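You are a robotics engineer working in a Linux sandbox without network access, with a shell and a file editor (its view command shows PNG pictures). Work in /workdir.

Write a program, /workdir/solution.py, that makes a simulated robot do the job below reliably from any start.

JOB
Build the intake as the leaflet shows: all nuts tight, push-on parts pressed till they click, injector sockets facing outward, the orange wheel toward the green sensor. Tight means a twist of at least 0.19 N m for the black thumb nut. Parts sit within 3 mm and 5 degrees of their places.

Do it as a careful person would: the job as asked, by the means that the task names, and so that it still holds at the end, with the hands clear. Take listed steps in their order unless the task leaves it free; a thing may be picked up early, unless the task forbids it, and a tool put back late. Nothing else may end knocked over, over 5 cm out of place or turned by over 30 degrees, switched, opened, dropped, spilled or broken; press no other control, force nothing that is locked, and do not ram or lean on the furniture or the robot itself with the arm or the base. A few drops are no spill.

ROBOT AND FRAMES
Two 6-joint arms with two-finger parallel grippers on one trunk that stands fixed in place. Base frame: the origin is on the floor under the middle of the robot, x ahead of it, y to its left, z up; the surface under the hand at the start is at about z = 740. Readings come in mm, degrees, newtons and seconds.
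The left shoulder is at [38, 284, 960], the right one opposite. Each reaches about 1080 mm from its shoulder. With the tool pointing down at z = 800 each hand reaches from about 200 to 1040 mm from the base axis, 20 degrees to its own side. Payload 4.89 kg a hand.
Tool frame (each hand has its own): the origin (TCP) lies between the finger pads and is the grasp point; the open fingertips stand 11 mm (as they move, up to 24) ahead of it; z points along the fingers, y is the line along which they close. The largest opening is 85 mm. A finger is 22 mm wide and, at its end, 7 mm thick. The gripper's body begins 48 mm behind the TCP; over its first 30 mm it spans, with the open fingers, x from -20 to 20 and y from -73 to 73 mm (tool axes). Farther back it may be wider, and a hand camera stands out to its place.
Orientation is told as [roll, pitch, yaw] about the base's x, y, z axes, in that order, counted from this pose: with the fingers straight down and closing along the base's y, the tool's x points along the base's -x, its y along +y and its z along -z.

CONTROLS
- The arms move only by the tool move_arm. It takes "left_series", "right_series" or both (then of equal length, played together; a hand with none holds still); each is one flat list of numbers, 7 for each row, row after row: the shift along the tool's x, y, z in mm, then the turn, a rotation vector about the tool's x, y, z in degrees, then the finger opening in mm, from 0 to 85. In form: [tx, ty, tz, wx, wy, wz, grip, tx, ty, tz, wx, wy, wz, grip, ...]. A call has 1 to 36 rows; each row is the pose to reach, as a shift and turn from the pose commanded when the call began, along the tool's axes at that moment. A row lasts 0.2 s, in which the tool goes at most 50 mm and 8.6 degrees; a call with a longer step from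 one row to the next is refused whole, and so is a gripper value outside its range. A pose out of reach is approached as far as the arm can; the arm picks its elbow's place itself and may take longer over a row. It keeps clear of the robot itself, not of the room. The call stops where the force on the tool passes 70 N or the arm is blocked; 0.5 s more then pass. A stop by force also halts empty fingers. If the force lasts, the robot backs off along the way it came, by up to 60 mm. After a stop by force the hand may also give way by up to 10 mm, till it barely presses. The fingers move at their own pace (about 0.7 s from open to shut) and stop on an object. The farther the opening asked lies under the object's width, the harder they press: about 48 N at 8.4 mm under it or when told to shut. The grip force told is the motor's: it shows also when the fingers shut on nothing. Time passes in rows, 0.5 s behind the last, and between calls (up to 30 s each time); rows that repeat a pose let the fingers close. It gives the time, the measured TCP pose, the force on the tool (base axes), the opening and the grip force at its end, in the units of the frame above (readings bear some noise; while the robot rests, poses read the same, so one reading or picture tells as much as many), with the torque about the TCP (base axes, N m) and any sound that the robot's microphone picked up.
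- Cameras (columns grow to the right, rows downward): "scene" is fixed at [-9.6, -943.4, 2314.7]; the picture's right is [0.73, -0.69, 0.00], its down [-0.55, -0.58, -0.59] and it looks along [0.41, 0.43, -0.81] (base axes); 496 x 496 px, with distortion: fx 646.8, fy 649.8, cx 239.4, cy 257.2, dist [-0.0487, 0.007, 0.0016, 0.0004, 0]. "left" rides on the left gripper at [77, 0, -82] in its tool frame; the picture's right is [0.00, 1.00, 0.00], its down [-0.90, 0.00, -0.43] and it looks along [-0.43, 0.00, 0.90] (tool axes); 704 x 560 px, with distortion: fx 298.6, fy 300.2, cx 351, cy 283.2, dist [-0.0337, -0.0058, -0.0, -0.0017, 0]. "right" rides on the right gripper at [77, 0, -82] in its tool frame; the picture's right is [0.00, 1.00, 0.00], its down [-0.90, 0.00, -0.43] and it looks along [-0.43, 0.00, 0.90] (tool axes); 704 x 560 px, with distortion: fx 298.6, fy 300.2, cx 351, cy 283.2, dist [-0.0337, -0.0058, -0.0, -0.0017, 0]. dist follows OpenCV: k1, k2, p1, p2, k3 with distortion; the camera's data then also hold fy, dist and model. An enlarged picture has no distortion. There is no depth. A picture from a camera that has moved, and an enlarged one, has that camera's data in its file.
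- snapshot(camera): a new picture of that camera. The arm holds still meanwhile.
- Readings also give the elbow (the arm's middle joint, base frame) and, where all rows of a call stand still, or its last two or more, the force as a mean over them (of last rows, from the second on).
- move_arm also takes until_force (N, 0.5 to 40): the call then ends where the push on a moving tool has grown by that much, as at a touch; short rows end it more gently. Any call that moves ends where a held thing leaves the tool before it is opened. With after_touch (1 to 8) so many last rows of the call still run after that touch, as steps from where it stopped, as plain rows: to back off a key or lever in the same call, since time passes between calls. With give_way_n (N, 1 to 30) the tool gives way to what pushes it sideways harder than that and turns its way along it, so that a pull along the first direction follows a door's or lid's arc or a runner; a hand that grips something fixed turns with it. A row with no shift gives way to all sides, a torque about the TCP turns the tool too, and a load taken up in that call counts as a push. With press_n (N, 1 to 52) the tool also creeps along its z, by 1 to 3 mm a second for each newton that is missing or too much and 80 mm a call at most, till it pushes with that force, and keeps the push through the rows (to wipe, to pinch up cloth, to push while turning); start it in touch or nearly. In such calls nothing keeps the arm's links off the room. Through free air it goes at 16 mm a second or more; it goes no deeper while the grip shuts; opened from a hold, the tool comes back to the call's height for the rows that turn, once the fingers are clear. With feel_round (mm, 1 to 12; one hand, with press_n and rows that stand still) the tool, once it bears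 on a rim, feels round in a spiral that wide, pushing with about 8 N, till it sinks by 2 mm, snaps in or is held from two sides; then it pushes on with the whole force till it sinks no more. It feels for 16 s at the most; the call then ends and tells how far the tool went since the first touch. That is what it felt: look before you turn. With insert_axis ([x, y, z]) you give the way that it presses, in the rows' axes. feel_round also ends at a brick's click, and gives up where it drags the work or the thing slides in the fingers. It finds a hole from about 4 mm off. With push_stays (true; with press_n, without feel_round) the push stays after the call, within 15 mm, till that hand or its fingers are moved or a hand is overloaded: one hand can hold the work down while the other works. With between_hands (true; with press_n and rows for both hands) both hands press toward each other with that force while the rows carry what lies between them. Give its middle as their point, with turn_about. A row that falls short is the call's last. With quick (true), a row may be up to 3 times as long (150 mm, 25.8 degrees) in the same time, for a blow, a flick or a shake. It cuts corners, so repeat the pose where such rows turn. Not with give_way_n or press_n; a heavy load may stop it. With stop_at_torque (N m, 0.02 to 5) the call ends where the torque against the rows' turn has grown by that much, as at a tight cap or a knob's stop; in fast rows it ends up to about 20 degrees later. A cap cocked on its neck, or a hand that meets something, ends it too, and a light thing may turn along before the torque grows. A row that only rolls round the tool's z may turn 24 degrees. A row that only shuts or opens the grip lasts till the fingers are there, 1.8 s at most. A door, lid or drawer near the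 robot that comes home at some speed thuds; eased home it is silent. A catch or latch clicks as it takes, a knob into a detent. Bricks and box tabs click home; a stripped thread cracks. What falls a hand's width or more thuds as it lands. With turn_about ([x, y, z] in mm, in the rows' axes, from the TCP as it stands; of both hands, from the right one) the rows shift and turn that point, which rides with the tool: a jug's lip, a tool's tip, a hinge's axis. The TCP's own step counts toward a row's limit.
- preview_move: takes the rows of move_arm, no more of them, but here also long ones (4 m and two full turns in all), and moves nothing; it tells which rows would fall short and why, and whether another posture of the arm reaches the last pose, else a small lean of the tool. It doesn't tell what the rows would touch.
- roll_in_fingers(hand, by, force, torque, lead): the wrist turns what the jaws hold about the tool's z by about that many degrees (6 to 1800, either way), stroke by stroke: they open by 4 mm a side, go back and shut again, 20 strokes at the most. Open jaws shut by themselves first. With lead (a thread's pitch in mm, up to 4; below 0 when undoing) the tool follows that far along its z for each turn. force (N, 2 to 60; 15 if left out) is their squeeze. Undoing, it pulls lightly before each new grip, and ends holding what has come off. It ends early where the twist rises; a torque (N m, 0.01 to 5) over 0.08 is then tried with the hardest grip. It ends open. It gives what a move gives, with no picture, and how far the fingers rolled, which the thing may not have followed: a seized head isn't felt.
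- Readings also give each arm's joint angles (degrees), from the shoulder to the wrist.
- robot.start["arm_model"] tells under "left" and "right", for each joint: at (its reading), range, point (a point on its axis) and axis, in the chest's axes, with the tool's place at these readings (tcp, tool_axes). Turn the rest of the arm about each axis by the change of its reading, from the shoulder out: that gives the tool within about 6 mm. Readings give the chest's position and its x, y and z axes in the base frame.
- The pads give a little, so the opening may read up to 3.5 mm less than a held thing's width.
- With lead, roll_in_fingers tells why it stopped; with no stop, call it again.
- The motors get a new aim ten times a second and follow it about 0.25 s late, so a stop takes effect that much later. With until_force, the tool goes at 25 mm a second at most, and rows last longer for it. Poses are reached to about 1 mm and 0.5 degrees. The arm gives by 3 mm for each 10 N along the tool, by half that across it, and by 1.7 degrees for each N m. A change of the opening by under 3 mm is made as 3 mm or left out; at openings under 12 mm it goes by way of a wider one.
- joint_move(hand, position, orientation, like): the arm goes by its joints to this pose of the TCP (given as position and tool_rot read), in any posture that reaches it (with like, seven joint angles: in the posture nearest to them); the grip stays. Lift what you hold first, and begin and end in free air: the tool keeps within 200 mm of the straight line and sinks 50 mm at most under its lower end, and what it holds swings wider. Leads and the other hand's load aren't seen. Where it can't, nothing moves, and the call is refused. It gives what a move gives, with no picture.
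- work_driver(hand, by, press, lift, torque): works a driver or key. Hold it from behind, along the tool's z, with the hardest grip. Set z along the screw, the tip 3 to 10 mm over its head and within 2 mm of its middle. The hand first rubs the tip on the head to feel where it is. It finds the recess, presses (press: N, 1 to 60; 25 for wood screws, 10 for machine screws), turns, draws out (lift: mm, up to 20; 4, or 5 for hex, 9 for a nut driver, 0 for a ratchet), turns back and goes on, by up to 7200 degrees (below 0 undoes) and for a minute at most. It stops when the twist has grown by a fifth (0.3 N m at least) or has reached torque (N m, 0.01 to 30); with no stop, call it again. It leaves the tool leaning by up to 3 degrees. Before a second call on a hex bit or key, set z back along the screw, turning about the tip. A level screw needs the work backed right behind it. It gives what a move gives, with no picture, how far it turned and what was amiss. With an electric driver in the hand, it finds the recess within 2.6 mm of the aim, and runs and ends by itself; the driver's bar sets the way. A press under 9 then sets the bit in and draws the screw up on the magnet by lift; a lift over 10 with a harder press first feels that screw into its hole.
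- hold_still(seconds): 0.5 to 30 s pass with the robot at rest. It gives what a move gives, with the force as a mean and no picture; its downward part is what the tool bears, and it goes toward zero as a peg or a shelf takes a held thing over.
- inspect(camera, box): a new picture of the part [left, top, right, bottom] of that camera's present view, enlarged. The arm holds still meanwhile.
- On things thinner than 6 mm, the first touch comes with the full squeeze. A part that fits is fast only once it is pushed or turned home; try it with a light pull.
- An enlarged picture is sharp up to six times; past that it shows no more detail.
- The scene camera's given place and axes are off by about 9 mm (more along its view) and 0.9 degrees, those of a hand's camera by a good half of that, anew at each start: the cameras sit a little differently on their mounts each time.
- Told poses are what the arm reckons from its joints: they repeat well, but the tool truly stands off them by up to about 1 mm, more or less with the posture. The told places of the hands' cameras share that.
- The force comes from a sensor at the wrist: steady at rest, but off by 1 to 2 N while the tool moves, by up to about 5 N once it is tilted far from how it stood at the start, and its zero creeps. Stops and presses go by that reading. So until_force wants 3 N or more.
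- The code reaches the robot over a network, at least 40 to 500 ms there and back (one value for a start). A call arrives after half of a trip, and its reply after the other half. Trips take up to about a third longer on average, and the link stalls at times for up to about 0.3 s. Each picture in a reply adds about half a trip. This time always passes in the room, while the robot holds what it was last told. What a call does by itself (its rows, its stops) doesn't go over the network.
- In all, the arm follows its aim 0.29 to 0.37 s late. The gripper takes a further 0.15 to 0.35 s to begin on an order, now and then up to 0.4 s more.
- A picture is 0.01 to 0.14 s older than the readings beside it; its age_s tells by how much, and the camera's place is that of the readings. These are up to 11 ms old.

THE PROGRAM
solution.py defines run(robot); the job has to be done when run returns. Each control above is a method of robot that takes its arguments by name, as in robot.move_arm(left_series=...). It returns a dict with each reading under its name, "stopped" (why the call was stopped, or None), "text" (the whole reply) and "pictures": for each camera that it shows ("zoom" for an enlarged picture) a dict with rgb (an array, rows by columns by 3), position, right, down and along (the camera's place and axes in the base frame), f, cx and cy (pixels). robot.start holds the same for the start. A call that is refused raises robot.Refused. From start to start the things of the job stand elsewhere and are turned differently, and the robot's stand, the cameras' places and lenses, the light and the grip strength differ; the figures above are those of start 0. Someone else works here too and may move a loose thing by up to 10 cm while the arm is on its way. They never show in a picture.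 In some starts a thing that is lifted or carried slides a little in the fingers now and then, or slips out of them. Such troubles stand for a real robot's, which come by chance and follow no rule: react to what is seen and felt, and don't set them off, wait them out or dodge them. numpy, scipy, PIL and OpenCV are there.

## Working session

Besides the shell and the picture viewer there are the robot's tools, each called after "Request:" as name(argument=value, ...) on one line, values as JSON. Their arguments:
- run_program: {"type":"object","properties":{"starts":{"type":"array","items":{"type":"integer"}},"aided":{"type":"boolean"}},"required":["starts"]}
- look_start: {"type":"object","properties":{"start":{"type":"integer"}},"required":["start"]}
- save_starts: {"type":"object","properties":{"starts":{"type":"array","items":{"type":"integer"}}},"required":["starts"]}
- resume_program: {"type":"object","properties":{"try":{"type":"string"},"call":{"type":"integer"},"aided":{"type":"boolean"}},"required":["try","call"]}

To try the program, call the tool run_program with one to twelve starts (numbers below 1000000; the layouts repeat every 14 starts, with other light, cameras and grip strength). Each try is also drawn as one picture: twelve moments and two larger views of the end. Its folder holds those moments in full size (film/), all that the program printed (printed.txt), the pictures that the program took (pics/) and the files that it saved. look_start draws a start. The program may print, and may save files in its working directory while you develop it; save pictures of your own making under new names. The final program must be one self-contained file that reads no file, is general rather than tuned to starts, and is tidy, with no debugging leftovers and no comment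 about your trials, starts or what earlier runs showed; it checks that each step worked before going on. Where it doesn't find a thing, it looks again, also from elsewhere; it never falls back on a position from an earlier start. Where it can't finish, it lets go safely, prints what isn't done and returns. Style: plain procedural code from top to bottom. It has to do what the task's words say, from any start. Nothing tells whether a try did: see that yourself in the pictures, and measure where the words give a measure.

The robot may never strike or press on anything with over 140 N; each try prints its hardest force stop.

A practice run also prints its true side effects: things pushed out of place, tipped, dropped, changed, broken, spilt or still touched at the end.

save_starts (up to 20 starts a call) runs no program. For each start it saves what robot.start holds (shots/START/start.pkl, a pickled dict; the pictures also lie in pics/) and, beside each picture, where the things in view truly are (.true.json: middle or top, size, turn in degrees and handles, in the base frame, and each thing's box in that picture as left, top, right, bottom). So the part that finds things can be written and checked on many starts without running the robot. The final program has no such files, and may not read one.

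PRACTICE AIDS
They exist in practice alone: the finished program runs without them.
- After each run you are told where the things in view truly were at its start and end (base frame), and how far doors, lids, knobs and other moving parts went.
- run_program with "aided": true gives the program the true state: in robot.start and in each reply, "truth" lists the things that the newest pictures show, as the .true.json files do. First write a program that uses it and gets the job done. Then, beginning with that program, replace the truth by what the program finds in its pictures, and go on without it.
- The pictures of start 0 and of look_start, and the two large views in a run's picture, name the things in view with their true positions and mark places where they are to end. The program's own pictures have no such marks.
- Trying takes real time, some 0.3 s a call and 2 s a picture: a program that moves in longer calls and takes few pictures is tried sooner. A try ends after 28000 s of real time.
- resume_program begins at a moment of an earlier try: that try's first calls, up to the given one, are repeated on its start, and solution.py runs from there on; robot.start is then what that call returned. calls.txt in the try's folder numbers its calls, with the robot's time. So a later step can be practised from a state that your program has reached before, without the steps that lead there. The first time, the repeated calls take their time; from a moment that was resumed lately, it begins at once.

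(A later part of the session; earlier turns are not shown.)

```bash
cd /workdir; cat src/50_planning.py
```

```text
# ---------------------------------------------------------------- room to move

MAP_CORNER, MAP_SIZE = np.array([250, -950]), np.array([1200, 1900])
# From easy to tight: the fingers' gap beside the part, the margin to other things, and the cost of it.
ROOMS = ((6, 4, 0), (4, 2.5, 1), (2.5, 1.2, 3))


def footprint(thing):
    """The heights of a thing's top over the cells of the map that it covers."""
    if not np.array_equal(thing.get('drawn'), thing['pose']):
        thing['drawn'], thing['patches'] = thing['pose'], []
        for piece in model(thing['kind'])['solids']:
            corners = apply(thing['pose'], np.vstack(piece['rings']))[:, :2] - MAP_CORNER
            low, high = (np.clip(c, 0, MAP_SIZE).astype(int) for c in (corners.min(0), corners.max(0) + 2))
            x, y = np.arange(low[0], high[0])[:, None] + MAP_CORNER[0], np.arange(low[1], high[1]) + MAP_CORNER[1]
            normals = piece['normals'] @ thing['pose'][:3, :3].T
            bottom, top = np.zeros(high - low), np.full(high - low, 2000.0)
            for (a, b, c), offset in zip(normals, piece['offsets'] + normals @ thing['pose'][:3, 3]):
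                height = (offset - a * x - b * y) / (c or 1e-9)
                bottom, top = (np.maximum(bottom, height), top) if c < 0 else (bottom, np.minimum(top, height))
            thing['patches'].append((tuple(map(slice, low, high)), np.where(top >= bottom, top, 0).astype(np.int16)))
    return thing['patches']


def height_map(things):
    heights = np.zeros(MAP_SIZE, np.int16)
    for thing in things:
        for cells, tops in footprint(thing):
            heights[cells] = np.maximum(heights[cells], tops)
    return heights


def widened(heights, margin):
    size = 2 * round(margin) + 1
    shape = cv2.getStructuringElement(cv2.MORPH_ELLIPSE if margin < 5 else cv2.MORPH_RECT, (size, size))
    return cv2.dilate(heights, shape) + np.int16(margin + 1)


def room_maps(heights):
    return [widened(heights, margin) for _, margin, _ in ROOMS]


def height_at(heights, points):
    return heights[tuple(np.clip(points[..., k] - MAP_CORNER[k] + 0.5, 0, MAP_SIZE[k] - 1).astype(int) for k in (0, 1))]


def clear_of(heights, points, floor=1.3):
    """Whether each point lies over the map and over the table."""
    return (points[..., 2] > height_at(heights, points)) & (points[..., 2] > TABLE + floor)


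@functools.lru_cache(None)
def hand_points(opening):
    """Points on the hand; the farther from the fingertips, the more they stand out."""
    pads, pieces = pad_pieces(opening), gripper_pieces(opening)
    cloud = [edge_samples(pads, 4)[:, 0], *(ring for piece in pads for ring in piece['rings'])]
    for solids, step, margin in ((pieces[len(pads):], 7, 0.5), (WRIST_PIECES, 13, 5)):
        points, normals, _ = surface_samples(solids, step)
        cloud += [points + margin * normals, edge_samples(solids, 2 * step)[:, 0]]
    return np.vstack(cloud)


def room_at(T, width, maps):
    """The easiest of the ROOMS in which the fingers can come down round a part and shut; None if none."""
    if clear_of(maps[-1], apply(T, hand_points(round(width)))).all():
        for room, heights in zip(ROOMS, maps):
            points = hand_points(min(85, round(width + 2 * room[0])))
            if all(clear_of(heights, apply(P, points)).all() for P in (T, backed_off(T, 20))):
                return room
    return None


def backed_off(T, distance):
    """The pose from which the fingers come down: as straight above as the plane of their pads allows."""
    return shifted(T, distance * unit(Z - T[..., :3, 1] * T[..., 2:3, 1]))


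def way_is_clear(hand, poses, heights, tall):
    """Whether the arm, the hand and what it holds can pass through the poses."""
    poses = np.concatenate([line(A, B, 12) for A, B in zip(poses, poses[1:])])
    joints = joints_for(hand, poses)
    balls = arm_at(hand, joints)[1]
    if not in_range(joints, 5).all() or not clear_of(tall, balls[:, :9]).all():
        return False
    if arm_gap(balls, arm_balls(other(hand), other(hand)['aim'])).min() < 10 or shoulder_gap(hand, balls).min() < 5:
        return False
    points = hand_points(round(min(85, hand['opening'])))
    if hand['held']:
        skin = model(hand['held']['kind'])['skin']
        points = np.vstack([points, apply(hand['hold'], skin[::1 + len(skin) // 500])])
    return clear_of(heights, apply(poses, points), 8).all()


def way_up(hand, T, height):
    """The corners of a way up from a pose; at the end of the arm's reach it slants towards the shoulder."""
    inward = unit((hand['shoulder'] - T[:3, 3]) * [1, 1, 0])
    for early, late in ((0, 0), (0, 0.3), (0, 0.6), (0.3, 0.6)):
        first = shifted(T, min(height, 30) * (Z + early * inward))
        top = shifted(first, max(height - 30, 0) * (Z + late * inward))
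        if in_range(joints_for(hand, np.array([first, top])), 2 + 10 * early).all():
            return [T, first, top]
    return None


def plan_way(hand, goal):
    """Rows that lead to a pose, over all that stands between."""
    plain = height_map(others())
    heights, tall = widened(plain, 12), widened(plain, 65)
    rises = []
    for T in (hand['aim'], goal):
        ways = filter(None, (way_up(hand, T, height) for height in (0, 20, 45, 75, 110, 150, 200, 260)))
        rises.append([way for way in ways if way_is_clear(hand, [way[-1]] * 2, heights, tall)])
    ends = sorted(itertools.product(*rises), key=lambda pair: pair[0][-1][2, 3] + pair[1][-1][2, 3])
    inner = shifted(between(hand['aim'], goal, 0.5), 0)
    inner[:3, 3] = 520, inner[1, 3], TABLE + 330
    for through in ([], [inner]):
        for up, down in ends:
            stations = [up[-1], *through, down[-1]]
            across = [T for A, B in zip(stations, stations[1:]) for T in joint_way(hand, A, B, 20 if hand['held'] else 35)]
            if in_range(joints_for(hand, np.array(stations)), 5).all() and way_is_clear(hand, [up[-1]] + across, heights, tall):
                rows = [[T for A, B, step in zip(way, way[1:], steps) if not np.allclose(A, B) for T in line(A, B, step)]
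                        for way, steps in ((up, (20, 20)), (down[::-1], (20, 10)))]
                return rows[0] + across + rows[1]
    return None


# ---------------------------------------------------------------- holds and routes

def pinch(at, width, spins_of_fingers, tilts, bites, cost=0, axes=np.eye(3)):
    """Holds whose pads meet at a point. `bites` tells how far the fingertips reach past it."""
    at = np.array([0, 0, at] if np.isscalar(at) else at, float)
    turns = pairs(turn(np.array(spins_of_fingers)[:, None] * Z), turn(np.array(tilts)[:, None] * Y))
    return [(pose(at, axes) @ turns @ pose(R=DOWN) @ pose((bite - fingertip(width)) * Z), width, cost + 0.7 * i)
            for i, bite in enumerate(bites)]


def around(middles, spread, step):
    return [middle + offset for middle in middles for offset in np.arange(-spread, spread + 0.1, step)]


ANY_SPIN, ALONG_X, ALONG_Y = range(0, 360, 15), (90, 270), (0, 180)
STEEP, ANY_TILT, SIDEWAYS = around([0], 30, 7.5), around([0], 135, 7.5), around([-90, 90], 40, 10)
ENDS = rot(90 * X)
PINCHES = {
    'injector': pinch(31, 17, around(ALONG_Y, 15, 7.5), STEEP, (7, 4))
    + pinch(9, 17, np.arange(0, 360, 7.5), SIDEWAYS, (5.5, 3.5)) + pinch(12, 17, np.arange(0, 360, 7.5), SIDEWAYS, (5.5, 3.5), 0.3)
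    + pinch((-5.2, 0, 31.5), 27.3, around(ALONG_X, 7.5, 7.5), SIDEWAYS, (5, 3), 1)
    + pinch(52, 10, np.arange(0, 360, 7.5), SIDEWAYS, (4,), 2) + pinch(26, 52, ALONG_Y, ANY_SPIN, (5, 3), 2, ENDS),
    'rail': [hold for y in (0, -20, 20) for hold in pinch((0, y, 18), 19, ALONG_X, ANY_TILT, (7, 2), abs(y) / 10)],
    'cover': pinch(53, 40, ANY_SPIN, STEEP, (4.5, 3, 1.5)),
    'nut': pinch(9.6, 23.2, ANY_SPIN, ANY_TILT + [-6, -4.5, 4.5, 6], (5.5, 3, 1))
    + pinch(6.5, 23.2, ANY_SPIN, SIDEWAYS, (5.5, 3, 1), 0.5) + pinch(7.5, 15, ALONG_Y, ANY_SPIN, (7,), 2, ENDS),
    'blue trumpet': pinch(53, 50, ANY_SPIN, ANY_TILT, (12, 7)) + pinch(9.5, 42, ANY_SPIN, SIDEWAYS, (10,), 1),
    'silver trumpet': pinch(35, 50, ANY_SPIN, ANY_TILT, (11, 7)) + pinch(9.5, 42, ANY_SPIN, SIDEWAYS, (10,), 1),
    'green sensor': pinch(16, 18, ANY_SPIN, ANY_TILT, (6, 4)) + pinch(4, 19, ANY_SPIN, SIDEWAYS, (6, 4), 1.5)
    + pinch(13, 26, ALONG_Y, ANY_SPIN, (7,), 2, ENDS),
    'grey sensor': pinch(9.5, 20, ALONG_X, ANY_TILT, (5.5, 3.5)) + pinch(9.5, 28, ALONG_Y, ANY_TILT, (5.5, 3.5))
    + pinch(12.5, 25, ALONG_Y, ANY_SPIN, (4,), 2, ENDS),
    'restrictor': pinch(50, 47, ANY_SPIN, ANY_TILT, (11, 7)) + pinch(8, 49, ANY_SPIN, SIDEWAYS, (11,), 1)
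    + pinch(31, 62, ALONG_Y, ANY_SPIN, (10,), 2, ENDS),
    'throttle': pinch(17, 48.6, ANY_SPIN, ANY_TILT, (9, 4)) + pinch(32, 39.6, ANY_SPIN, STEEP, (4.5,), 2),
    'filter': pinch(50, 48, ANY_SPIN, ANY_TILT, (10, 5)) + pinch(13, 57.2, ANY_SPIN, SIDEWAYS, (8,), 1),
}


def only_pads_touch(points, width):
    """Whether a part, given by its points in the tool's frame, keeps clear of the rest of the gripper."""
    x, y, z = points.T
    back = fingertip(width) - z
    beside = (back > 0) & (abs(x) < np.interp(back, (0, 3.7, 30, 36), (7.3, 11.3, 11.3, 20)))
    return not (beside & (abs(y) < width / 2 + 35) & ((abs(y) > width / 2 + 1) | (z < -45))).any()


@functools.lru_cache(None)
def holds(kind):
    """The tool poses in a part's frame at which it is usually held, their widths and their costs."""
    m = model(kind)
    points = np.vstack([m['skin'][::1 + len(m['skin']) // 1500], m['corners']])
    kept = [(G, width, cost) for poses, width, cost in PINCHES[kind] for G in poses
            if only_pads_touch(apply(inv(G), points), width)]
    return tuple(map(np.array, zip(*kept)))


def rough_holds(hand, kind, P, count=20000):
    """Holds found by trial for a part as it lies: wherever two of its faces would meet the pads squarely."""
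    m, random, up = model(kind), np.random.default_rng(), P[2, :3]
    skin, normals = (m[key][::1 + len(m['skin']) // 3000] for key in ('skin', 'skin_normals'))
    i = random.choice(np.flatnonzero(abs(normals @ up) < 0.6), count)
    y = unit(normals[i] + random.normal(0, 0.07, (count, 3)))
    z = np.einsum('nij,nj->ni', rot(y * random.uniform(-60, 60, (count, 1))), unit(y * (y @ up)[:, None] - up))
    tips = pose(skin[i], np.stack([np.cross(y, z), y, z], -1)) @ pose(random.uniform((-6, 0, 3), (6, 0, 11), (count, 3)))
    kept = [(np.eye(4), 0, np.inf)]
    for G in tips[stance_cost(hand, P @ tips @ pose(-22 * Z)) < np.inf][:4000]:
        points, facing = apply(inv(G), skin), normals @ G[:3, 1]
        x, y, z = points.T
        under_pads = (z < 0) & (z > -36) & (abs(x) < np.interp(-z, (0, 3.7), (7, 11)))
        low, high = y[under_pads].min(), y[under_pads].max()
        a, b = (points[under_pads & (z < -2.5) & (abs(y - face) < 0.6) & (side * facing > 0.93)] for face, side in ((low, -1), (high, 1)))
        if len(a) and len(b) and high - low < 72 and norm((a[:, None] - b)[..., ::2], axis=-1).min() < 1.5 + (high - low) / 6:
            middle, bite = apply(G, (a.mean(0) + b.mean(0)) / 2), min(-a[:, 2].min(), -b[:, 2].min(), 8)
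            G = G @ pose([0, (low + high) / 2, -fingertip(high - low)])
            if only_pads_touch(apply(inv(G), skin), high - low):
                kept.append((G, high - low, 8 - bite + norm(np.cross(middle - m['centre'], up)) / 8))
    return tuple(map(np.array, zip(*kept)))


def stance_cost(hand, T, rise=30):
    """How awkward tool poses are for an arm; infinite where it cannot take them and rise from them."""
    joints = joints_for(hand, T)
    fine = in_range(joints) & in_range(joints_for(hand, shifted(T, rise * Z))) & (shoulder_gap(hand, arm_at(hand, joints)[1]) > 30)
    cost = (joints[..., 5] / 130) ** 4 + (18 / joints[..., 2].clip(8)) ** 2 + ((joints[..., 4] - 90) / 65) ** 4
    for missed in hand['unreached']:
        cost += 10 * (norm((T - missed)[..., :3, 3], axis=-1) < 100) * (angle(T[..., :3, 2], missed[:3, 2]) < 20)
    return np.where(fine, cost + norm(T[..., :3, 3] - hand['shoulder'], axis=-1) / 400, np.inf)


def lean(T):
    return angle(T[..., :3, 2], -Z)


def cheapest(legs):
    return min(filter(None, legs), key=lambda leg: leg['cost'], default=None)


def picks(hand, choice, P, maps):
    """The holds of a choice by which a hand can take a part from a pose, the cheapest first."""
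    grips, widths, costs = choice
    T = P @ grips
    cost = costs + stance_cost(hand, T) + (lean(T) / 30) ** 2 + (T[:, 2, 1] / 0.15) ** 2
    rooms = [(i, room_at(T[i], widths[i], maps)) for i in np.flatnonzero((cost < np.inf) & (lean(T) < 63) & (abs(T[:, 2, 1]) < 0.62))]
    found = [dict(cost=cost[i] + room[2], hand=hand, hold=grips[i], width=widths[i], pick_room=room) for i, room in rooms if room]
    return sorted(found, key=lambda pick: pick['cost'])


def holds_from_above(hand, kind, most_lean):
    """The holds by which a hand might bring a part to its seat, whether or not it can take it so."""
    return [dict(cost=cost, hand=hand, hold=G, width=width) for G, width, cost in zip(*holds(kind)) if lean(G) < most_lean]


def carry(options, goals, maps, most_lean):
    """The cheapest of one hand's picks and the goal poses that go together, as a leg of a route; None if none."""
    if not options:
        return None
    T = pairs(goals, np.array([pick['hold'] for pick in options]))
    upright = np.flatnonzero(lean(T) < most_lean)
    cost = np.array([pick['cost'] for pick in options])[upright % len(options)]
    cost += stance_cost(options[0]['hand'], T[upright]) + (lean(T[upright]) / (most_lean / 2.5)) ** 2
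    best = None
    for k in np.argsort(cost)[:150]:
        if cost[k] >= (best['cost'] if best else np.inf):
            break
        pick = options[upright[k] % len(options)]
        room = room_at(T[upright[k]], pick['width'], maps)
        if room:
            best = cheapest([best, dict(pick, cost=cost[k] + room[2] / 2, goal=goals[upright[k] // len(options)], room=room)])
    return best


def hands_apart(A, width_a, B, width_b):
    """Whether two hands can hold the same part, the second coming in with its fingers open."""
    solids = gripper_pieces(round(width_a + 8)) + gripper_pieces(round(width_a)) + WRIST_PIECES
    return all(depth_in(solids, apply(inv(A) @ B, hand_points(round(width_b + gap)))).max() < -1.8 for gap in (0, 11))


def from_shoulders(places):
    return np.max([norm((places - hand['shoulder'])[:, :2], axis=1) for hand in world['hands']], axis=0)


def meeting(giver, A, B):
    """A pose over the table at which two hands can hold a part by the holds A and B, and draw back; None if none."""
    places = places_on_table(65)
    places = places[np.argsort(from_shoulders(places) + 1000 * ~on_table(places, 120))[:5]]
    turns = pairs(np.concatenate([[np.eye(4)], pairs(spins(45), turn(np.outer((30, 60, 90), X)))]), spins(15))
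    poses = pairs(pose(np.vstack([places + 140 * Z, places + 230 * Z])), turns)
    stances = [(hand, np.array([poses @ G, poses @ G @ pose(-110 * Z)])) for hand, G in ((giver, A), (other(giver), B))]
    cost = poses[:, 2, 3] / 100 - 4 * poses[:, 2, 2]
    cost += sum(stance_cost(hand, T).sum(0) + (lean(T[0]) / 90) ** 4 for hand, T in stances)
    heights, tall = (widened(height_map(others()), margin) for margin in (35, 80))
    for i in np.argsort(cost)[:min(400, np.isfinite(cost).sum())]:
        a, b = (arm_balls(hand, T[:, i]) for hand, T in stances)
        if arm_gap(a[:, None], b, 8).min() > 75 and clear_of(tall, np.array([a, b])[:, :, :9], 80).all():
            if all(clear_of(heights, apply(T[:, i], hand_points(30)), 35).all() for _, T in stances):
                return poses[i]
    return None


def hand_over_leg(kind, options, goals, maps, most_lean):
    """A leg on which the other hand takes the part over and brings it to the goal; None if none."""
    giver = options[0]['hand']
    from_above = holds_from_above(other(giver), kind, most_lean)
    for _ in range(6):
        second = carry(from_above, goals, maps, most_lean)
        if not second:
            break
        apart = [pick for pick in options if norm((pick['hold'] - second['hold'])[:3, 3]) > 20 and pick['hold'][2, 3] < 30]
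        for pick in apart[:25 if kind == 'injector' else 150]:
            if hands_apart(pick['hold'], pick['width'], second['hold'], second['width']):
                if meeting(giver, pick['hold'], second['hold']) is not None:
                    return dict(pick, cost=pick['cost'] + second['cost'], second=second)
        from_above = [pick for pick in from_above if pick['hold'] is not second['hold']]
    return None


def free_spots(heights, count):
    """Roomy places on the table, within easy reach."""
    free = cv2.distanceTransform((heights == 0).astype(np.uint8), cv2.DIST_L2, 3)
    places = places_on_table(20)
    places = places[on_table(places, 55)]
    room = free[tuple((places[:, :2] - MAP_CORNER).astype(int).T)]
    merit, spots = np.minimum(room, 90) - np.maximum(from_shoulders(places) - 820, 0) / 8 + 15 * on_table(places, 110), []
    for spot in world['bad spots']:
        merit[norm(places - spot, axis=1) < 70] -= 100
    while len(spots) < count and merit.max() > -np.inf:
        spots.append((places[merit.argmax()], room[merit.argmax()]))
        merit[norm(places - spots[-1][0], axis=1) < 90] = -np.inf
    return spots


def resting_goals(kind, heights):
    """Sets of poses in which a part can be put down on the way, upright ones first."""
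    m = model(kind)
    rests = sorted(m['rests'][:{'injector': 2, 'rail': 1}.get(kind)], key=lambda rest: -rest[2, 2])
    spots = [spot for spot, room in free_spots(heights, 6) if room > min(m['radius'], 60) + 10]
    for rest in rests:
        for spot in spots:
            poses = pose(spot) @ spins(15) @ rest
            poses = poses[clear_of(heights, apply(poses, m['spots']) + 2 * Z, 0).all(1)]
            if len(poses) >= 6:
                yield from [poses] if kind in ROUND and abs(rest[2, 2]) > 0.9 else np.array_split(poses, 6)


def plan_route(thing, seats, most_lean, rough):
    """The first leg of the shortest route of a part to one of its seat poses; None if none.

    A `rough` route begins with a hold found by trial, which only serves to get the part to a better place.
    """
    kind, heights, hands = thing['kind'], height_map(others(thing)), world['hands']
    maps = room_maps(heights)
    if not any(carry(holds_from_above(hand, kind, most_lean), seats, maps, most_lean) for hand in hands):
        return None
    routes, seen, detours = [[]], [], 0
    while routes:
        route = routes.pop(0)
        P, by_trial = route[-1]['goal'] if route else thing['pose'], rough and not route
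        options = [picks(hand, rough_holds(hand, kind, P) if by_trial else holds(kind), P, maps) for hand in hands]
        leg = None if by_trial else cheapest(carry(found, seats, maps, most_lean) for found in options)
        if not leg and (kind == 'injector' and not by_trial or kind == 'rail' and P[2, 2] < 0.5):
            leg = cheapest(hand_over_leg(kind, found, seats, maps, most_lean) for found in options if found)
        if leg:
            return dict(route[0] if route else leg, last=not route)
        if any(options) and detours < 8:
            detours += 1
            stops = (cheapest(carry(found, goals, maps, 63) for found in options) for goals in resting_goals(kind, heights))
            fresh = [leg for leg in stops if leg and not any(same_pose(kind, leg['goal'], T, 30, 30) for T in seen)]
            for leg in sorted(fresh, key=lambda leg: leg['cost'] - 10 * leg['goal'][2, 2])[:8]:
                seen.append(leg['goal'])
                routes.append(route + [leg])
            routes.sort(key=lambda route: 0.9 * len(route) - round(route[-1]['goal'][2, 2]))
    return None
```

```bash
cd /workdir; cat src/60_handling.py src/70_job.py
```

```text
# ---------------------------------------------------------------- handling the parts

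# The push-on parts: the height of their top, and the opening at which the fingertips bear on it.
PUSH_ON = {'injector': (52, 0), 'grey sensor': (25, 0), 'green sensor': (26, 0), 'restrictor': (62, 30),
           'throttle': (36.2, 30), 'filter': (54, 24)}
# Parts may touch from this height over their seats on, and are jammed if they stay higher than that.
ENTRY, JAMMED = 12, 3.3
NUT_TORQUE = 0.3
NUDGES = [(0, 0), (0, 0), (1.2, 0), (-1.2, 0), (0, 1.2), (0, -1.2), (2.4, 0), (-2.4, 0)]


def held_pose(hand):
    return hand['tool'] @ hand['hold']


def grasp(hand, thing, T, width):
    """Come down on a part with the open fingers and shut them on it; gently on the soft filter."""
    start, soft = hand['aim'], thing['kind'] == 'filter'
    if feel_down(hand, T, 8) < 2:
        opening, error = hand['grip'], inv(hand['tool']) @ T
        set_grip(hand, width - 9 if soft else 0)
        felt = np.clip(width - 1, hand['opening'], hand['opening'] + 4 * soft)
        if abs(felt + 1 - width) < 4 and hand['squeeze'] > 8:
            hold = pose(error[:3, 3] * [1, 0, 1], rot(rotvec(error) * Y)) @ inv(T) @ thing['pose']
            hand.update(held=thing, hold=hold, width=felt, warned=False)
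            thing['hand'] = hand['name']
            return
        set_grip(hand, opening)
    move_straight(hand, start)
    raise Trouble(f'the fingers missed the {thing["kind"]}')


def pick_up(thing, leg):
    """Take a part, after a last look from right above it."""
    hand, m = leg['hand'], model(thing['kind'])
    park(other(hand))
    set_grip(hand, leg['width'] + 2 * leg['pick_room'][0])
    travel(hand, backed_off(thing['pose'] @ leg['hold'], 22))
    view = take_view(hand, centre_of(thing), m['radius'] + 15)
    found, quality = fit_edges(m, thing['pose'], [view], (1, 1, 0.1, 0.05, 0.05, 0.5), others(thing), count=300)
    if quality > 0.35:
        thing['pose'] = found
    elif thing['tries'] < 4 and len(visible_edges(m, thing['pose'], view, others(thing))) > 50:
        raise Trouble(f'the {thing["kind"]} is no longer at its place')
    T = thing['pose'] @ leg['hold']
    grasp(hand, thing, T, leg['width'])
    move_straight(hand, backed_off(T, 25), 12)


def let_go(hand, gap):
    """Open the fingers and lift them off the part."""
    thing, hand['held'] = hand['held'], None
    thing.update(pose=held_pose(hand), hand=None)
    set_grip(hand, hand['width'] + 1 + 2 * gap)
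    move_straight(hand, backed_off(hand['aim'], 28), 12)


def look_at_held(hand):
    """Measure how the part lies in the fingers; it may have slid or swung between the pads. Gives the picture."""
    kind = hand['held']['kind']
    view = take_view(hand, apply(held_pose(hand), model(kind)['centre'] * 0.6), model(kind)['radius'] + 18)
    pivot = apply(inv(hand['hold']), (fingertip(hand['width']) - 5) * Z)
    T, quality = fit_likely(kind, view['tool'] @ hand['hold'], view, (0.6, 0.25, 0.6, 0.3, 1), (1.5, 0.3, 5, 0.5, 7),
                            axes=view['tool'][:3, :3], centre=pivot)
    if quality > 0.25:
        hand['hold'] = inv(view['tool']) @ T
    return view


def put_down(hand, goal, gap):
    """Set the held part on the table. After a touch at the wrong height it is tried once more, elsewhere."""
    thing = hand['held']
    travel(hand, shifted(goal, 45 * Z) @ inv(hand['hold']))
    note_changes(take_view(hand))
    look_at_held(hand)
    T = goal @ inv(hand['hold'])
    move_straight(hand, shifted(T, 40 * Z))
    if abs(feel_down(hand, shifted(T, -8 * Z), 4) - 8) > 5 and not hand['warned']:
        hand['warned'] = True
        world['bad spots'].append(goal[:3, 3])
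        move_straight(hand, shifted(T, 45 * Z), 12)
        raise Trouble('the table was not felt where it should be')
    let_go(hand, gap)
    thing['pose'] = on_the_table(thing['kind'], thing['pose'])


def hand_over(giver, leg):
    """Pass the held part to the other hand."""
    taker, thing = leg['hand'], giver['held']
    m = model(thing['kind'])
    place = meeting(giver, inv(giver['hold']), leg['hold'])
    if place is None:
        raise Trouble('the hands cannot meet')
    travel(giver, place @ inv(giver['hold']))
    look_at_held(giver)
    set_grip(taker, leg['width'] + 11)
    travel(taker, held_pose(giver) @ leg['hold'] @ pose(-110 * Z))
    move_straight(taker, held_pose(giver) @ leg['hold'] @ pose(-38 * Z))
    view = take_view(taker, apply(held_pose(giver), m['centre']), m['radius'] + 15)
    thing['pose'], quality = fit_edges(m, held_pose(giver), [view], (1.2, 1.2, 0.8, 1, 1, 3), (), taker['tool'][:3, :3], 3000)
    T = thing['pose'] @ leg['hold']
    try:
        move_straight(taker, T @ pose(-30 * Z))
        grasp(taker, thing, T, leg['width'])
    except Trouble:
        move_straight(taker, T @ pose(-110 * Z))
        raise
    giver['held'] = None
    set_grip(giver, giver['width'] + 10)
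    move_straight(giver, giver['aim'] @ pose(-110 * Z))
    park(giver)


def line_up(hand, support, place, first):
    """Bring the held part over its place on the support, by sight. Gives the seat's pose as this arm finds it."""
    thing, seat = hand['held'], support['pose'] @ place
    m, above = dict(model(support['kind']), centre=place[:3, 3]), (ENTRY + 7) * Z
    for again in range(3):
        T = shifted(seat, above) @ inv(hand['hold'])
        if not in_range(joints_for(hand, T)) or lean(T) > 35:
            raise Trouble(f'the {thing["kind"]} has swung too far in the fingers')
        (travel if first and not again else move_straight)(hand, T)
        views = [look_at_held(hand), take_view(hand)]
        known = others(support) + [dict(thing, pose=views[0]['tool'] @ hand['hold'])]
        found, quality = fit_edges(m, support['pose'], views[::-1], (0.7, 0.7, 0.35, 0.3, 0.3, 0.3), known, count=300)
        seat = (found if quality > 0.2 else support['pose']) @ place
        if quality > GOOD_FIT:
            support['pose'] = between(support['pose'], found, 0.3)
        if same_pose(thing['kind'], shifted(seat, above), held_pose(hand), 3, 3):
            break
    return seat


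def press(hand, home, force, give=2.5, jammed=JAMMED):
    """Push the tool down to `home`, yielding sideways, till it clicks, jams, slides or bears the force."""
    move_straight(hand, shifted(home, (ENTRY + 2) * Z))
    rest, world['clicks'] = hand['force'], 0
    feel_to(hand, shifted(home, -2 * Z), 4)
    for _ in range(40):
        push, height = hand['force'] - rest, (hand['tool'] - home)[2, 3]
        if world['clicks'] or height < -give or push[2] > (force if height < jammed else min(force, 22)):
            break
        step = np.r_[np.clip(0.13 * push[:2], -1, 1), -2.5 if push[2] < 20 else -1.6]
        if send(hand, [shifted(hand['aim'], step)] * 2):
            break
    send(hand, line(hand['aim'], shifted(hand['tool'], -0.5 * Z), 6))


def nearest_hold(hand, thing, seat, choice, most_lean):
    """Of some holds on a seated part, the one that the hand can take most upright and with little turning; None if none."""
    options = [dict(hand=hand, hold=G, width=width, cost=cost + lean(G) / 3 + norm(rotvec(inv(hand['aim']) @ seat @ G)) / 30)
               for G, width, cost in choice if lean(G) < most_lean]
    leg = carry(options, seat[None], room_maps(height_map(others(thing))), most_lean)
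    return leg and leg['hold']


def press_on_top(hand, thing, seat):
    """Press a part that the fingers could not push home with the fingertips from above."""
    height, opening = PUSH_ON[thing['kind']]
    poses = pinch(height, opening, ANY_SPIN, (0, -7.5, 7.5, -15, 15), (0,))[0][0]
    hold = nearest_hold(hand, thing, seat, [(G, opening, 0) for G in poses], 17)
    if hold is not None:
        home = seat @ hold
        move_straight(hand, shifted(home if (hand['aim'] - home)[2, 3] > 10 else hand['aim'], 25 * Z))
        set_grip(hand, opening)
        press(hand, home, 60, 9, 2 * JAMMED)
        move_straight(hand, shifted(hand['aim'], 22 * Z), 12)
        set_grip(hand, hand['width'] + 10)


def about_nut(hand, T, degrees):
    """A tool pose turned clockwise about the axis of the held nut."""
    axis = pose((T @ hand['hold'])[:3, 3])
    return axis @ turn(np.multiply.outer(degrees, -Z)) @ inv(axis) @ T


def start_thread(hand, home):
    """Set the nut on its stud and give it a first turn under a light push. Tells whether it then holds."""
    angles, over = np.arange(5, 171, 5), shifted(home, ENTRY * Z)
    back, ahead = (5 * np.cumprod(in_range(joints_for(hand, about_nut(hand, over, way * angles)))).sum() for way in (-1, 1))
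    back = np.clip(110 - ahead, 0, back)
    move_straight(hand, about_nut(hand, over, -back))
    feel_to(hand, shifted(about_nut(hand, home, -back), -2 * Z), 4)
    angles = np.linspace(0, back + ahead, 23)
    send(hand, shifted(about_nut(hand, hand['aim'], angles), -np.outer(1.5 + angles / 360, Z)))
    turned = hand['aim']
    caught = feel_to(hand, shifted(turned, 7 * Z), 7)
    if caught:
        send(hand, line(hand['aim'], shifted(turned, 1.5 * Z)))
    return caught


def roll_tight(hand):
    """Roll the nut between the fingers till the twist stops it, and lift them off. Tells whether it came tight."""
    for _ in range(5):
        reply = take_readings(world['robot'].roll_in_fingers(hand=hand['name'], by=1080, lead=1.0, torque=NUT_TORQUE))
        hand.update(aim=hand['tool'], grip=hand['opening'])
        if reply['stopped']:
            break
    move_straight(hand, shifted(hand['aim'], 28 * Z), 12)
    return 'torque asked' in (reply['stopped'] or '')


def tighten(hand, seat):
    """Let go of the nut that has caught its thread, stand the hand squarely over it, and run it down the stud."""
    thing, hand['held'] = hand['held'], None
    thing.update(pose=pose(held_pose(hand)[:3, 3], seat[:3, :3]), hand=None)
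    for _ in range(3):
        set_grip(hand, hand['width'] + 9)
        hold = nearest_hold(hand, thing, shifted(thing['pose'], (seat - thing['pose'])[2, 3] * Z), zip(*holds('nut')), 8)
        if hold is None:
            break
        move_straight(hand, thing['pose'] @ hold, 8)
        if roll_tight(hand):
            thing['pose'] = seat
            return
        set_grip(hand, hand['width'] + 9)
        view = take_view(hand, centre_of(thing), 35)
        thing['pose'], quality = fit_likely('nut', thing['pose'], view, (0.5, 0.5, 1.5, 0.5, 0.5), (1, 1, 3, 2, 2), others(thing))
        if quality < 0.4:
            break
    raise Trouble('the nut did not come tight')


def insert(hand, support, place, gap):
    """Put the held part in its place, make it fast and let go of it. Gives the seat's pose."""
    thing = hand['held']
    kind = thing['kind']
    for attempt, nudge in enumerate(NUDGES):
        seat = line_up(hand, support, place, attempt == 0)
        home = seat @ inv(hand['hold'])
        home = shifted(home, home[:3, :2] @ nudge * [1, 1, 0])
        if kind == 'nut':
            if start_thread(hand, home):
                tighten(hand, seat)
                return seat
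        else:
            press(hand, home, 42 if kind in PUSH_ON else 14)
            if kind in PUSH_ON and not world['clicks']:
                look_at_held(hand)
            if world['clicks'] or (held_pose(hand) - seat)[2, 3] < JAMMED:
                let_go(hand, gap)
                if kind in PUSH_ON and not world['clicks']:
                    press_on_top(hand, thing, seat)
                    if not world['clicks']:
                        raise Trouble(f'the {kind} did not click')
                return seat
        move_straight(hand, shifted(hand['aim'], 12 * Z), 4)
    raise Trouble(f'the {kind} does not go in')


def check_seated(hand, thing, seat):
    """Look whether a part that has been let go sits in its place; from other sides too if it seems not to."""
    kind, m, views = thing['kind'], model(thing['kind']), []
    while hand:
        views.append(take_view(hand, apply(seat, m['centre']), m['radius'] + 18))
        found, quality = fit_likely(kind, seat, views[-1], (0.5, 0.5, 0.7, 0.5, 0.5), (0.7, 0.7, 3, 2, 2), others(thing))
        if quality > 0.4:
            thing['pose'] = found
            if same_pose(kind, found, seat, 3.3, 4.5):
                thing.update(pose=shifted(found, (seat - found)[2, 3] * Z) if kind == 'cover' else seat, loose=False)
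                return
        hand = len(views) < 3 and go_and_see(world['hands'], apply(seat, m['spots'][:30]), 150 + m['radius'] / 2, earlier=views)
    raise Trouble(f'the {kind} does not sit right')


def lay_aside(hand):
    """Put the held part down at a free spot, as it rests or else as it hangs in the upright hand."""
    kind, heights = hand['held']['kind'], height_map(others())
    maps = room_maps(heights)
    hanging = pose(R=DOWN) @ hand['hold']
    lowest = min(apply(hanging, model(kind)['corners'])[:, 2].min(), -fingertip(hand['width']) - 3)
    fallback = [pose(spot - lowest * Z) @ spins(30) @ hanging for spot, _ in free_spots(heights, 6)]
    for goals in itertools.chain(resting_goals(kind, heights), fallback):
        T = goals @ inv(hand['hold'])
        cost = stance_cost(hand, T) + np.where(lean(T) < 63, lean(T) / 30, np.inf)
        for i in np.argsort(cost)[:4]:
            if cost[i] < np.inf and room_at(T[i], hand['width'], maps):
                return put_down(hand, goals[i], 5)
    raise Trouble(f'there is no room for the {kind}')


def recover():
    """After trouble: give up parts that have slipped out, and put down those still held."""
    for hand in world['hands']:
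        hand['aim'] = hand['tool']
        if has_lost(hand):
            thing, hand['held'] = hand['held'], None
            thing.update(pose=held_pose(hand), hand=None)
            lose(thing)
            set_grip(hand, 40)
    for hand in world['hands']:
        if hand['held']:
            park(other(hand))
            lay_aside(hand)
# ---------------------------------------------------------------- the job

# The leaflet's steps: the part, the thing that carries it, and its place there.
STEPS = ([('injector', 'base', (BOSS_X, y, 16)) for y in ROW] + [('rail', 'base', (BOSS_X, 0, 60))]
         + [('nut', 'base', (x, y, 87)) for x, y in RAIL_STUDS]
         + [(colour + ' trumpet', 'base', (0, y, 38.5)) for colour, y in zip(('silver', 'blue', 'blue', 'silver'), ROW)]
         + [('cover', 'base', (0, 0, 62))] + [('nut', 'base', (x, y, 66)) for x, y in COVER_STUDS]
         + [('grey sensor', 'cover', (0, 82, 45)), ('green sensor', 'cover', (0, -82, 45)),
            ('restrictor', 'cover', (0, 0, 48)), ('throttle', 'cover', (0, 0, 100.3)), ('filter', 'cover', (0, 0, 126.6))])


def route_for(thing, seats, rough=False):
    """The first leg of a part's route: by the usual holds unless told otherwise, with the hand as upright as can be."""
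    upright, leaning = (1, 8) if thing['kind'] == 'nut' else (17, 32)
    ways = [(leaning, True)] * rough + [(upright, False), (leaning, False), (leaning, True)]
    return next(filter(None, (plan_route(thing, seats, *way) for way in ways)), None)


def choose(kind, seats):
    """A loose part of a kind, and the first leg of its route if there is one. One that lies on other things goes first."""
    choices = []
    for thing in world['things']:
        if thing['kind'] == kind and thing['loose']:
            leg = route_for(thing, seats)
            cost = leg['cost'] + 10 * (not leg['last']) if leg else 100
            choices.append((cost + 5 * thing.setdefault('tries', 0) + 50 * at_rest(kind, thing['pose']), thing, leg))
    if not choices:
        raise Trouble(f'no {kind} is to be seen')
    return min(choices, key=lambda choice: choice[0])[1:]


def fetch(kind, seats):
    """Take a part in hand in a way that suits its seat. Gives the leg that leads there."""
    thing, leg = choose(kind, seats)
    thing['tries'] += 1
    for stop in range(5):
        if leg:
            set_grip(leg['hand'], leg['width'] + 2 * leg['pick_room'][0])
        if not examine(thing, leg):
            lose(thing)
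            raise Trouble(f'the {kind} is not where it seemed to be')
        leg = route_for(thing, seats, rough=stop == 0 and thing['tries'] % 3 == 0)
        if not leg:
            break
        pick_up(thing, leg)
        if 'second' in leg:
            hand_over(leg['hand'], leg['second'])
        if leg['last']:
            return leg.get('second', leg)
        put_down(leg['hand'], leg['goal'], leg['room'][0])
        leg = route_for(thing, seats)
    raise Trouble(f'the {kind} cannot be taken from where it lies')


def do_step(kind, carrier, at):
    look_for_missing()
    support = thing_of(carrier)
    seats = support['pose'] @ pose(at) @ spins(15 if kind in ROUND else 180 if kind == 'grey sensor' else 360)
    leg = fetch(kind, seats)
    hand = leg['hand']
    thing = hand['held']
    seat = insert(hand, support, inv(support['pose']) @ leg['goal'], leg['room'][0])
    check_seated(hand, thing, seat)


def keep_trying(action, *arguments):
    """Do something, starting afresh after trouble. Tells whether it got done."""
    for _ in range(12):
        try:
            recover()
            action(*arguments)
            return True
        except (Trouble, world['robot'].Refused, ValueError, IndexError) as trouble:
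            print('Trouble:', trouble)
    return False


def get_ready():
    for hand in world['hands']:
        calibrate(hand)
    survey()


def clear_hands():
    for hand in world['hands']:
        park(hand)


def set_up(robot):
    world.update({'robot': robot, 'things': [], 'lost': {}, 'searches in vain': {}, 'bad spots': [], 'clicks': 0,
                  'wood': np.log([200, 165, 115], dtype=np.float32)})
    world['hands'] = [dict(name=name, side=side, shoulder=np.array([60, 420 * side, 960]), mount=CAMERA, held=None, grip=85,
                           unreached=[], lens=robot.start['pictures'][name]) for name, side in (('left', 1), ('right', -1))]
    take_readings(robot.start)
    for hand in world['hands']:
        hand['aim'] = hand['tool']


def run(robot):
    cv2.setNumThreads(1)
    set_up(robot)
    left_to_do = list(STEPS)
    if keep_trying(get_ready):
        while left_to_do and keep_trying(do_step, *left_to_do[0]):
            left_to_do.pop(0)
    keep_trying(clear_hands)
    print('Not done: ' + ', '.join(step[0] for step in left_to_do) if left_to_do else 'The intake is built.')
```

```bash
cd /workdir; cat dev/t_told.py; cat dev/hooks.py; cat start0/pics/000_left.json; cat dev/ed.py; cat dev/step.sh
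```

```text
exec(open('/workdir/dev/sv.py').read().split("if __name__")[0])
for run in sorted(glob.glob('runs/02[036]_start*')+glob.glob('runs/017_start*')):
    if not glob.glob(run+'/views.pkl'): continue
    V,F=stream(run[5:]); R={'left':[],'right':[]}
    for f in glob.glob(run+'/ck*.pkl'):
        c=pickle.load(open(f,'rb'))
        if c['n'] in V:
            v=V[c['n']]; h=min(c['hands'],key=lambda h:norm((h['tool']-v['tool'])[:3,3]))
            D=inv(h['tool']@CAMERA)@v['tool']@CAMERA; R[h['name']].append(np.r_[D[:3,3],rotvec(D)])
    print(run[5:],*['%s n%d %s sd %s'%(k[0],len(r),np.mean(r,0).round(2),np.std(r,0)[[2,3]].round(2)) for k,r in R.items() if r])

# ================= DEV HOOKS
import time as _time, pickle as _pk, os as _os, traceback as _tb, resource as _rs
np.set_printoptions(precision=1, suppress=True, linewidth=200)
_LIMIT = 3600; _GO_ON = False; _print = print; _said = []
def print(*a, **k):
    if 'file' in k: return _print(*a, **k)
    if a[0] != 'Trouble:' or (str(a[1]) not in _said and len(_said) < 6): _print(*a, **k)
    if a[0] == 'Trouble:' and str(a[1]) not in _said: _said.append(str(a[1]))
_D = dict(n=0, clock=0, depth=0, step=0, stack=[], nv=0)
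_LOG = open('log.txt', 'w'); _VF = open('views.pkl', 'wb')
def _log(*a): print('%4d %6.1f' % (_D['n'], _D['clock']), ' ' * _D['depth'], *a, file=_LOG, flush=True)
class _Stop(BaseException): pass
class _Rob:
    def __init__(s, r): s.r = r; s.start = r.start; s.Refused = r.Refused
    def __getattr__(s, name):
        def f(**k):
            try: r = getattr(s.r, name)(**k)
            except Exception as e: _log('REFUSED', name, e); raise
            _D['n'] += 1; _D['clock'] = r.get('clock', _D['clock'])
            ex = {a: b for a, b in r.items() if not a.startswith(('left', 'right', 'chest', 'stopped in', 'taken', 'stops so far')) and 'times; it' not in a and a not in ('text', 'clock', 'truth', 'pictures') and b is not None}
            if 'press' in _D['stack']: ex.pop('heard', 0)
            if ex and not (len(ex) == 1 and 'until_force' in k and 'changed by as much' in str(ex.get('stopped'))): _log('REPLY', name, ex)
            _D['reply'] = r
            if 'left the tool' in str(r.get('stopped')):
                n = 'left' if 'left hand' in r['stopped'] else 'right'; b = thing_of('base')['pose'][:3, 3]
                _log('SLIP', n, 'at', np.array(r[n + '_position']), 'rel base', np.array(r[n + '_position']) - b, 'pick', _D.get('pick'), 'w', r[n + '_gripper_width'], r[n + '_grip_force'], r.get('heard'), _D['stack'][-2:])
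            if _D['clock'] > _LIMIT: raise _Stop('time')
            if 'press' in _D['stack'] or 'start_thread' in _D['stack'] or name == 'roll_in_fingers':
                h = _D['hand']; n = h['name']; T = pose(r[n + '_position'], Rotation.from_euler('xyz', r[n + '_tool_rot'], degrees=True).as_matrix() @ DOWN) @ h['hold']
                d = (T - _D['seat'])[:3, 3] if 'press' not in _D['stack'] else np.array(r[n + '_position']) - _D['home'][:3, 3]; F = r[n + '_contact_force']
                if 'press' in _D['stack']: _D.setdefault('tr', []).append(('%.1f/%.0f' % (d[2], F[2])) + ('!' + r['heard'] if r.get('heard') else '')); _D['lat'] = max(_D.get('lat', (0,)), (norm(F[:2]), str(d[:2]), str(np.array(F[:2]))))
                else: _log('  .', d, 'F', np.array(F), 'M', r[n + '_moment'], 'w', r[n + '_gripper_width'])
            return r
        return f
_grip = set_grip
def set_grip(hand, o):
    _grip(hand, o)
    if 'grasp' in _D['stack']: _log('grip', o, '->', hand['opening'], 'force', _D['reply'][hand['name'] + '_grip_force'])
def _brief(x):
    if isinstance(x, dict): return x.get('name') or (x.get('kind') and '%s%s' % (x['kind'], centre_of(x).round())) or ('hold' in x and 'leg[%s w%.0f %s last=%s%s cost%.1f]' % (x['hand']['name'], x['width'], x.get('pick_room'), x.get('last'), ' H' * ('second' in x), x['cost'])) or 'dict'
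    if isinstance(x, np.ndarray): return str(x[:3, 3]) + 'l%.0f' % lean(x) if x.shape == (4, 4) else str(x) if x.size < 4 else 'arr'
    if isinstance(x, (list, tuple)): return '(' + ','.join(map(_brief, x)) + ')' if len(x) < 4 else 'n%d' % len(x)
    return '%.2f' % x if isinstance(x, float) else str(x)[:30]
def _wrap(name):
    g = globals()[name]
    def f(*a, **k):
        _log(name, *map(_brief, a)); _D['depth'] += 1; _D['stack'].append(name)
        if name == 'line_up': _D['hand'] = a[0]
        if name == 'press': _D['home'] = a[1]
        if name == 'grasp': _D['pick'] = (a[1]['kind'], a[2][:3, 3].round().tolist(), _D['clock'])
        try:
            r = g(*a, **k)
            if name == 'line_up': _D['seat'] = r
            if name == 'press': _log('PRESS', ' '.join(_D.pop('tr', [])), 'lat', *_D.pop('lat', (0,))[1:])
            if r is not None and name not in ('look_at_held', 'search_perched', 'plan_route', 'overview', 'views_of', 'go_and_see', 'line_up', 'insert'): _log('->', _brief(r))
            return r
        except Trouble as e:
            if not getattr(e, 'seen', 0): e.seen = 1; _log('TROUBLE', e)
            raise
        finally: _D['depth'] -= 1; _D['stack'].pop()
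    globals()[name] = f
for _n in 'calibrate survey look_for check_doubtful lose examine pick_up search_perched grasp put_down hand_over line_up press press_on_top start_thread tighten nearest_hold insert check_seated lay_aside route_for look_at_held'.split():
    if _n in globals(): _wrap(_n)
for _n in globals().get('_MORE', '').split(): _wrap(_n)
def _things(): return [{k: v for k, v in t.items() if k not in ('patches', 'drawn')} for t in world['things']]
_take = take_view
def take_view(hand, *a, **k):
    v = _take(hand, *a, **k); v['id'] = _D['n']; o = other(hand)
    _pk.dump(dict(id=v['id'], rgb=cv2.imencode('.jpg', v['rgb'], [1, 93, cv2.IMWRITE_JPEG_SAMPLING_FACTOR, cv2.IMWRITE_JPEG_SAMPLING_FACTOR_444])[1], f=v['f'], centre=v['centre'], camera=v['camera'], tool=v['tool'], opening=hand['opening'], other=(o['opening'], o['tool']),
                  things=_things(), stack=list(_D['stack']), hold=hand.get('hold'), held=hand['held'] and hand['held']['kind'], table=world.get('table'), wood=world['wood'], truth=_D['reply'].get('truth'), step=_D['step']), _VF); _VF.flush()
    return v
_fit = fit_edges
def fit_edges(m, expected, views, give, *a, **k):
    T, q = _fit(m, expected, views, give, *a, **k); top = _D['stack'][-1] if _D['stack'] else ''
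    if top not in ('survey', 'look_for') and '_search' not in _D['stack'] and views:
        kind = next((n for n in PIECES if model(n)['solids'] is m['solids']), 'pads'); R = views[0]['tool'][:3, :3] if top in ('look_at_held', 'hand_over') else np.eye(3)
        _log('fit', kind, 'v', [v.get('id') for v in views], 'q%.2f' % q, (apply(T, m['centre']) - apply(expected, m['centre'])) @ R, rotvec(T @ inv(expected)) @ R)
        _pk.dump(dict(fit=kind, ids=[v.get('id') for v in views], T=T, expected=expected, q=q, top=top, give=give), _VF)
    return T, q
_search = ranked
def ranked(kind, *a, **k):
    _D['stack'].append('_search')
    try: r = _search(kind, *a, **k)
    finally: _D['stack'].pop()
    _log('search', kind, [v.get('id') for v in a[1]][-3:], len(r), ' '.join('%.2f(%.2f)@%.0f,%.0f,%.0f/%.0f' % (x[0], x[1], *apply(x[2], model(kind)['centre']), angle(x[2][:3, 2], Z)) for x in r[:5])); return r
_do = do_step
def do_step(*a):
    i = _D['step'] = STEPS.index(a); _log('=== STEP', i, a[0], 'cpu %.0f' % _time.process_time())
    if not _os.path.exists('ck%d.pkl' % i):
        _pk.dump(dict(n=_D['n'], things=_things(), table=world['table'], wood=world['wood'], hands=[{k: v for k, v in h.items() if k not in ('lens',)} | dict(lens={k: (v if k != 'rgb' else np.zeros(v.shape[:2] + (0,))) for k, v in h['lens'].items()}) for h in world['hands']]), open('ck%d.pkl' % i, 'wb'))
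    if i > _STOP: raise _Stop('stop')
    return _do(*a)
_keep = keep_trying
def keep_trying(action, *a):
    def logged(*a):
        try: return action(*a)
        except Trouble as e:
            if not getattr(e, 'seen', 0): _log('TROUBLE', e)
            raise
        except Exception: _log('Error', _tb.format_exc()); raise
    ok = _keep(logged, *a)
    if not ok: _log('FAILED', a); print('FAILED', a)
    return ok or (_GO_ON and action is do_step)
_run = run
def run(robot):
    global set_up, get_ready
    rob = _Rob(robot); steps = list(STEPS)
    if _RESUME:
        c = _pk.load(open('/workdir/runs/%s/ck%d.pkl' % _RESUME, 'rb')); _D['n'] = c['n']
        def set_up(r): world.update({'robot': r, 'lost': {}, 'searches in vain': {}, 'bad spots': [], 'clicks': 0}, **{k: c[k] for k in ('things', 'table', 'wood', 'hands')}); STEPS[:] = steps[_RESUME[1]:]; [h.setdefault('unreached', []) for h in world['hands']]
        def get_ready(): STEPS[:] = steps
    try: _run(rob)
    except _Stop: pass
    except Exception: _log(_tb.format_exc()); print(_tb.format_exc()[-700:])
    _log('END cpu %.0f rss %d' % (_time.process_time(), _rs.getrusage(0).ru_maxrss / 1024))
{"position": [542.3, 195.2, 1104.4], "right": [-0.0009, 1.0, 0.0012], "down": [0.9015, 0.0003, 0.4326], "along": [0.4326, 0.0015, -0.9015], "f": 298.6, "cx": 351.0, "cy": 283.2, "fy": 300.2, "dist": [-0.0337, -0.0058, -0.0, -0.0017, 0], "model": "radial", "age_s": 0.111}def sub(f,a,b):
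    f='/workdir/'+f; s=open(f).read(); assert s.count(a)==1,(f,a,s.count(a)); open(f,'w').write(s.replace(a,b))
def func(f,name,new):
    import re
    f='/workdir/'+f; s=open(f).read(); m=re.search(r'^def %s\(.*?(?=^\S|\Z)'%name,s,re.S|re.M); assert m,name
    tail=m.group(0)[len(m.group(0).rstrip('\n')):]
    open(f,'w').write(s[:m.start()]+(new.strip('\n')+tail if new else '')+s[m.end():])
#!/bin/bash
# step.sh run step [maxlines]
awk -v s="=== STEP $2 " 'index($0,"=== STEP")>0{p=index($0,s)>0} p' /workdir/runs/$1*/log.txt | grep -v "find_again\|-> [0-9.]*$\|look_at_held" | sed 's/  */ /g; s/ arr$//' | cut -c1-${4:-170} | head -${3:-60}
```

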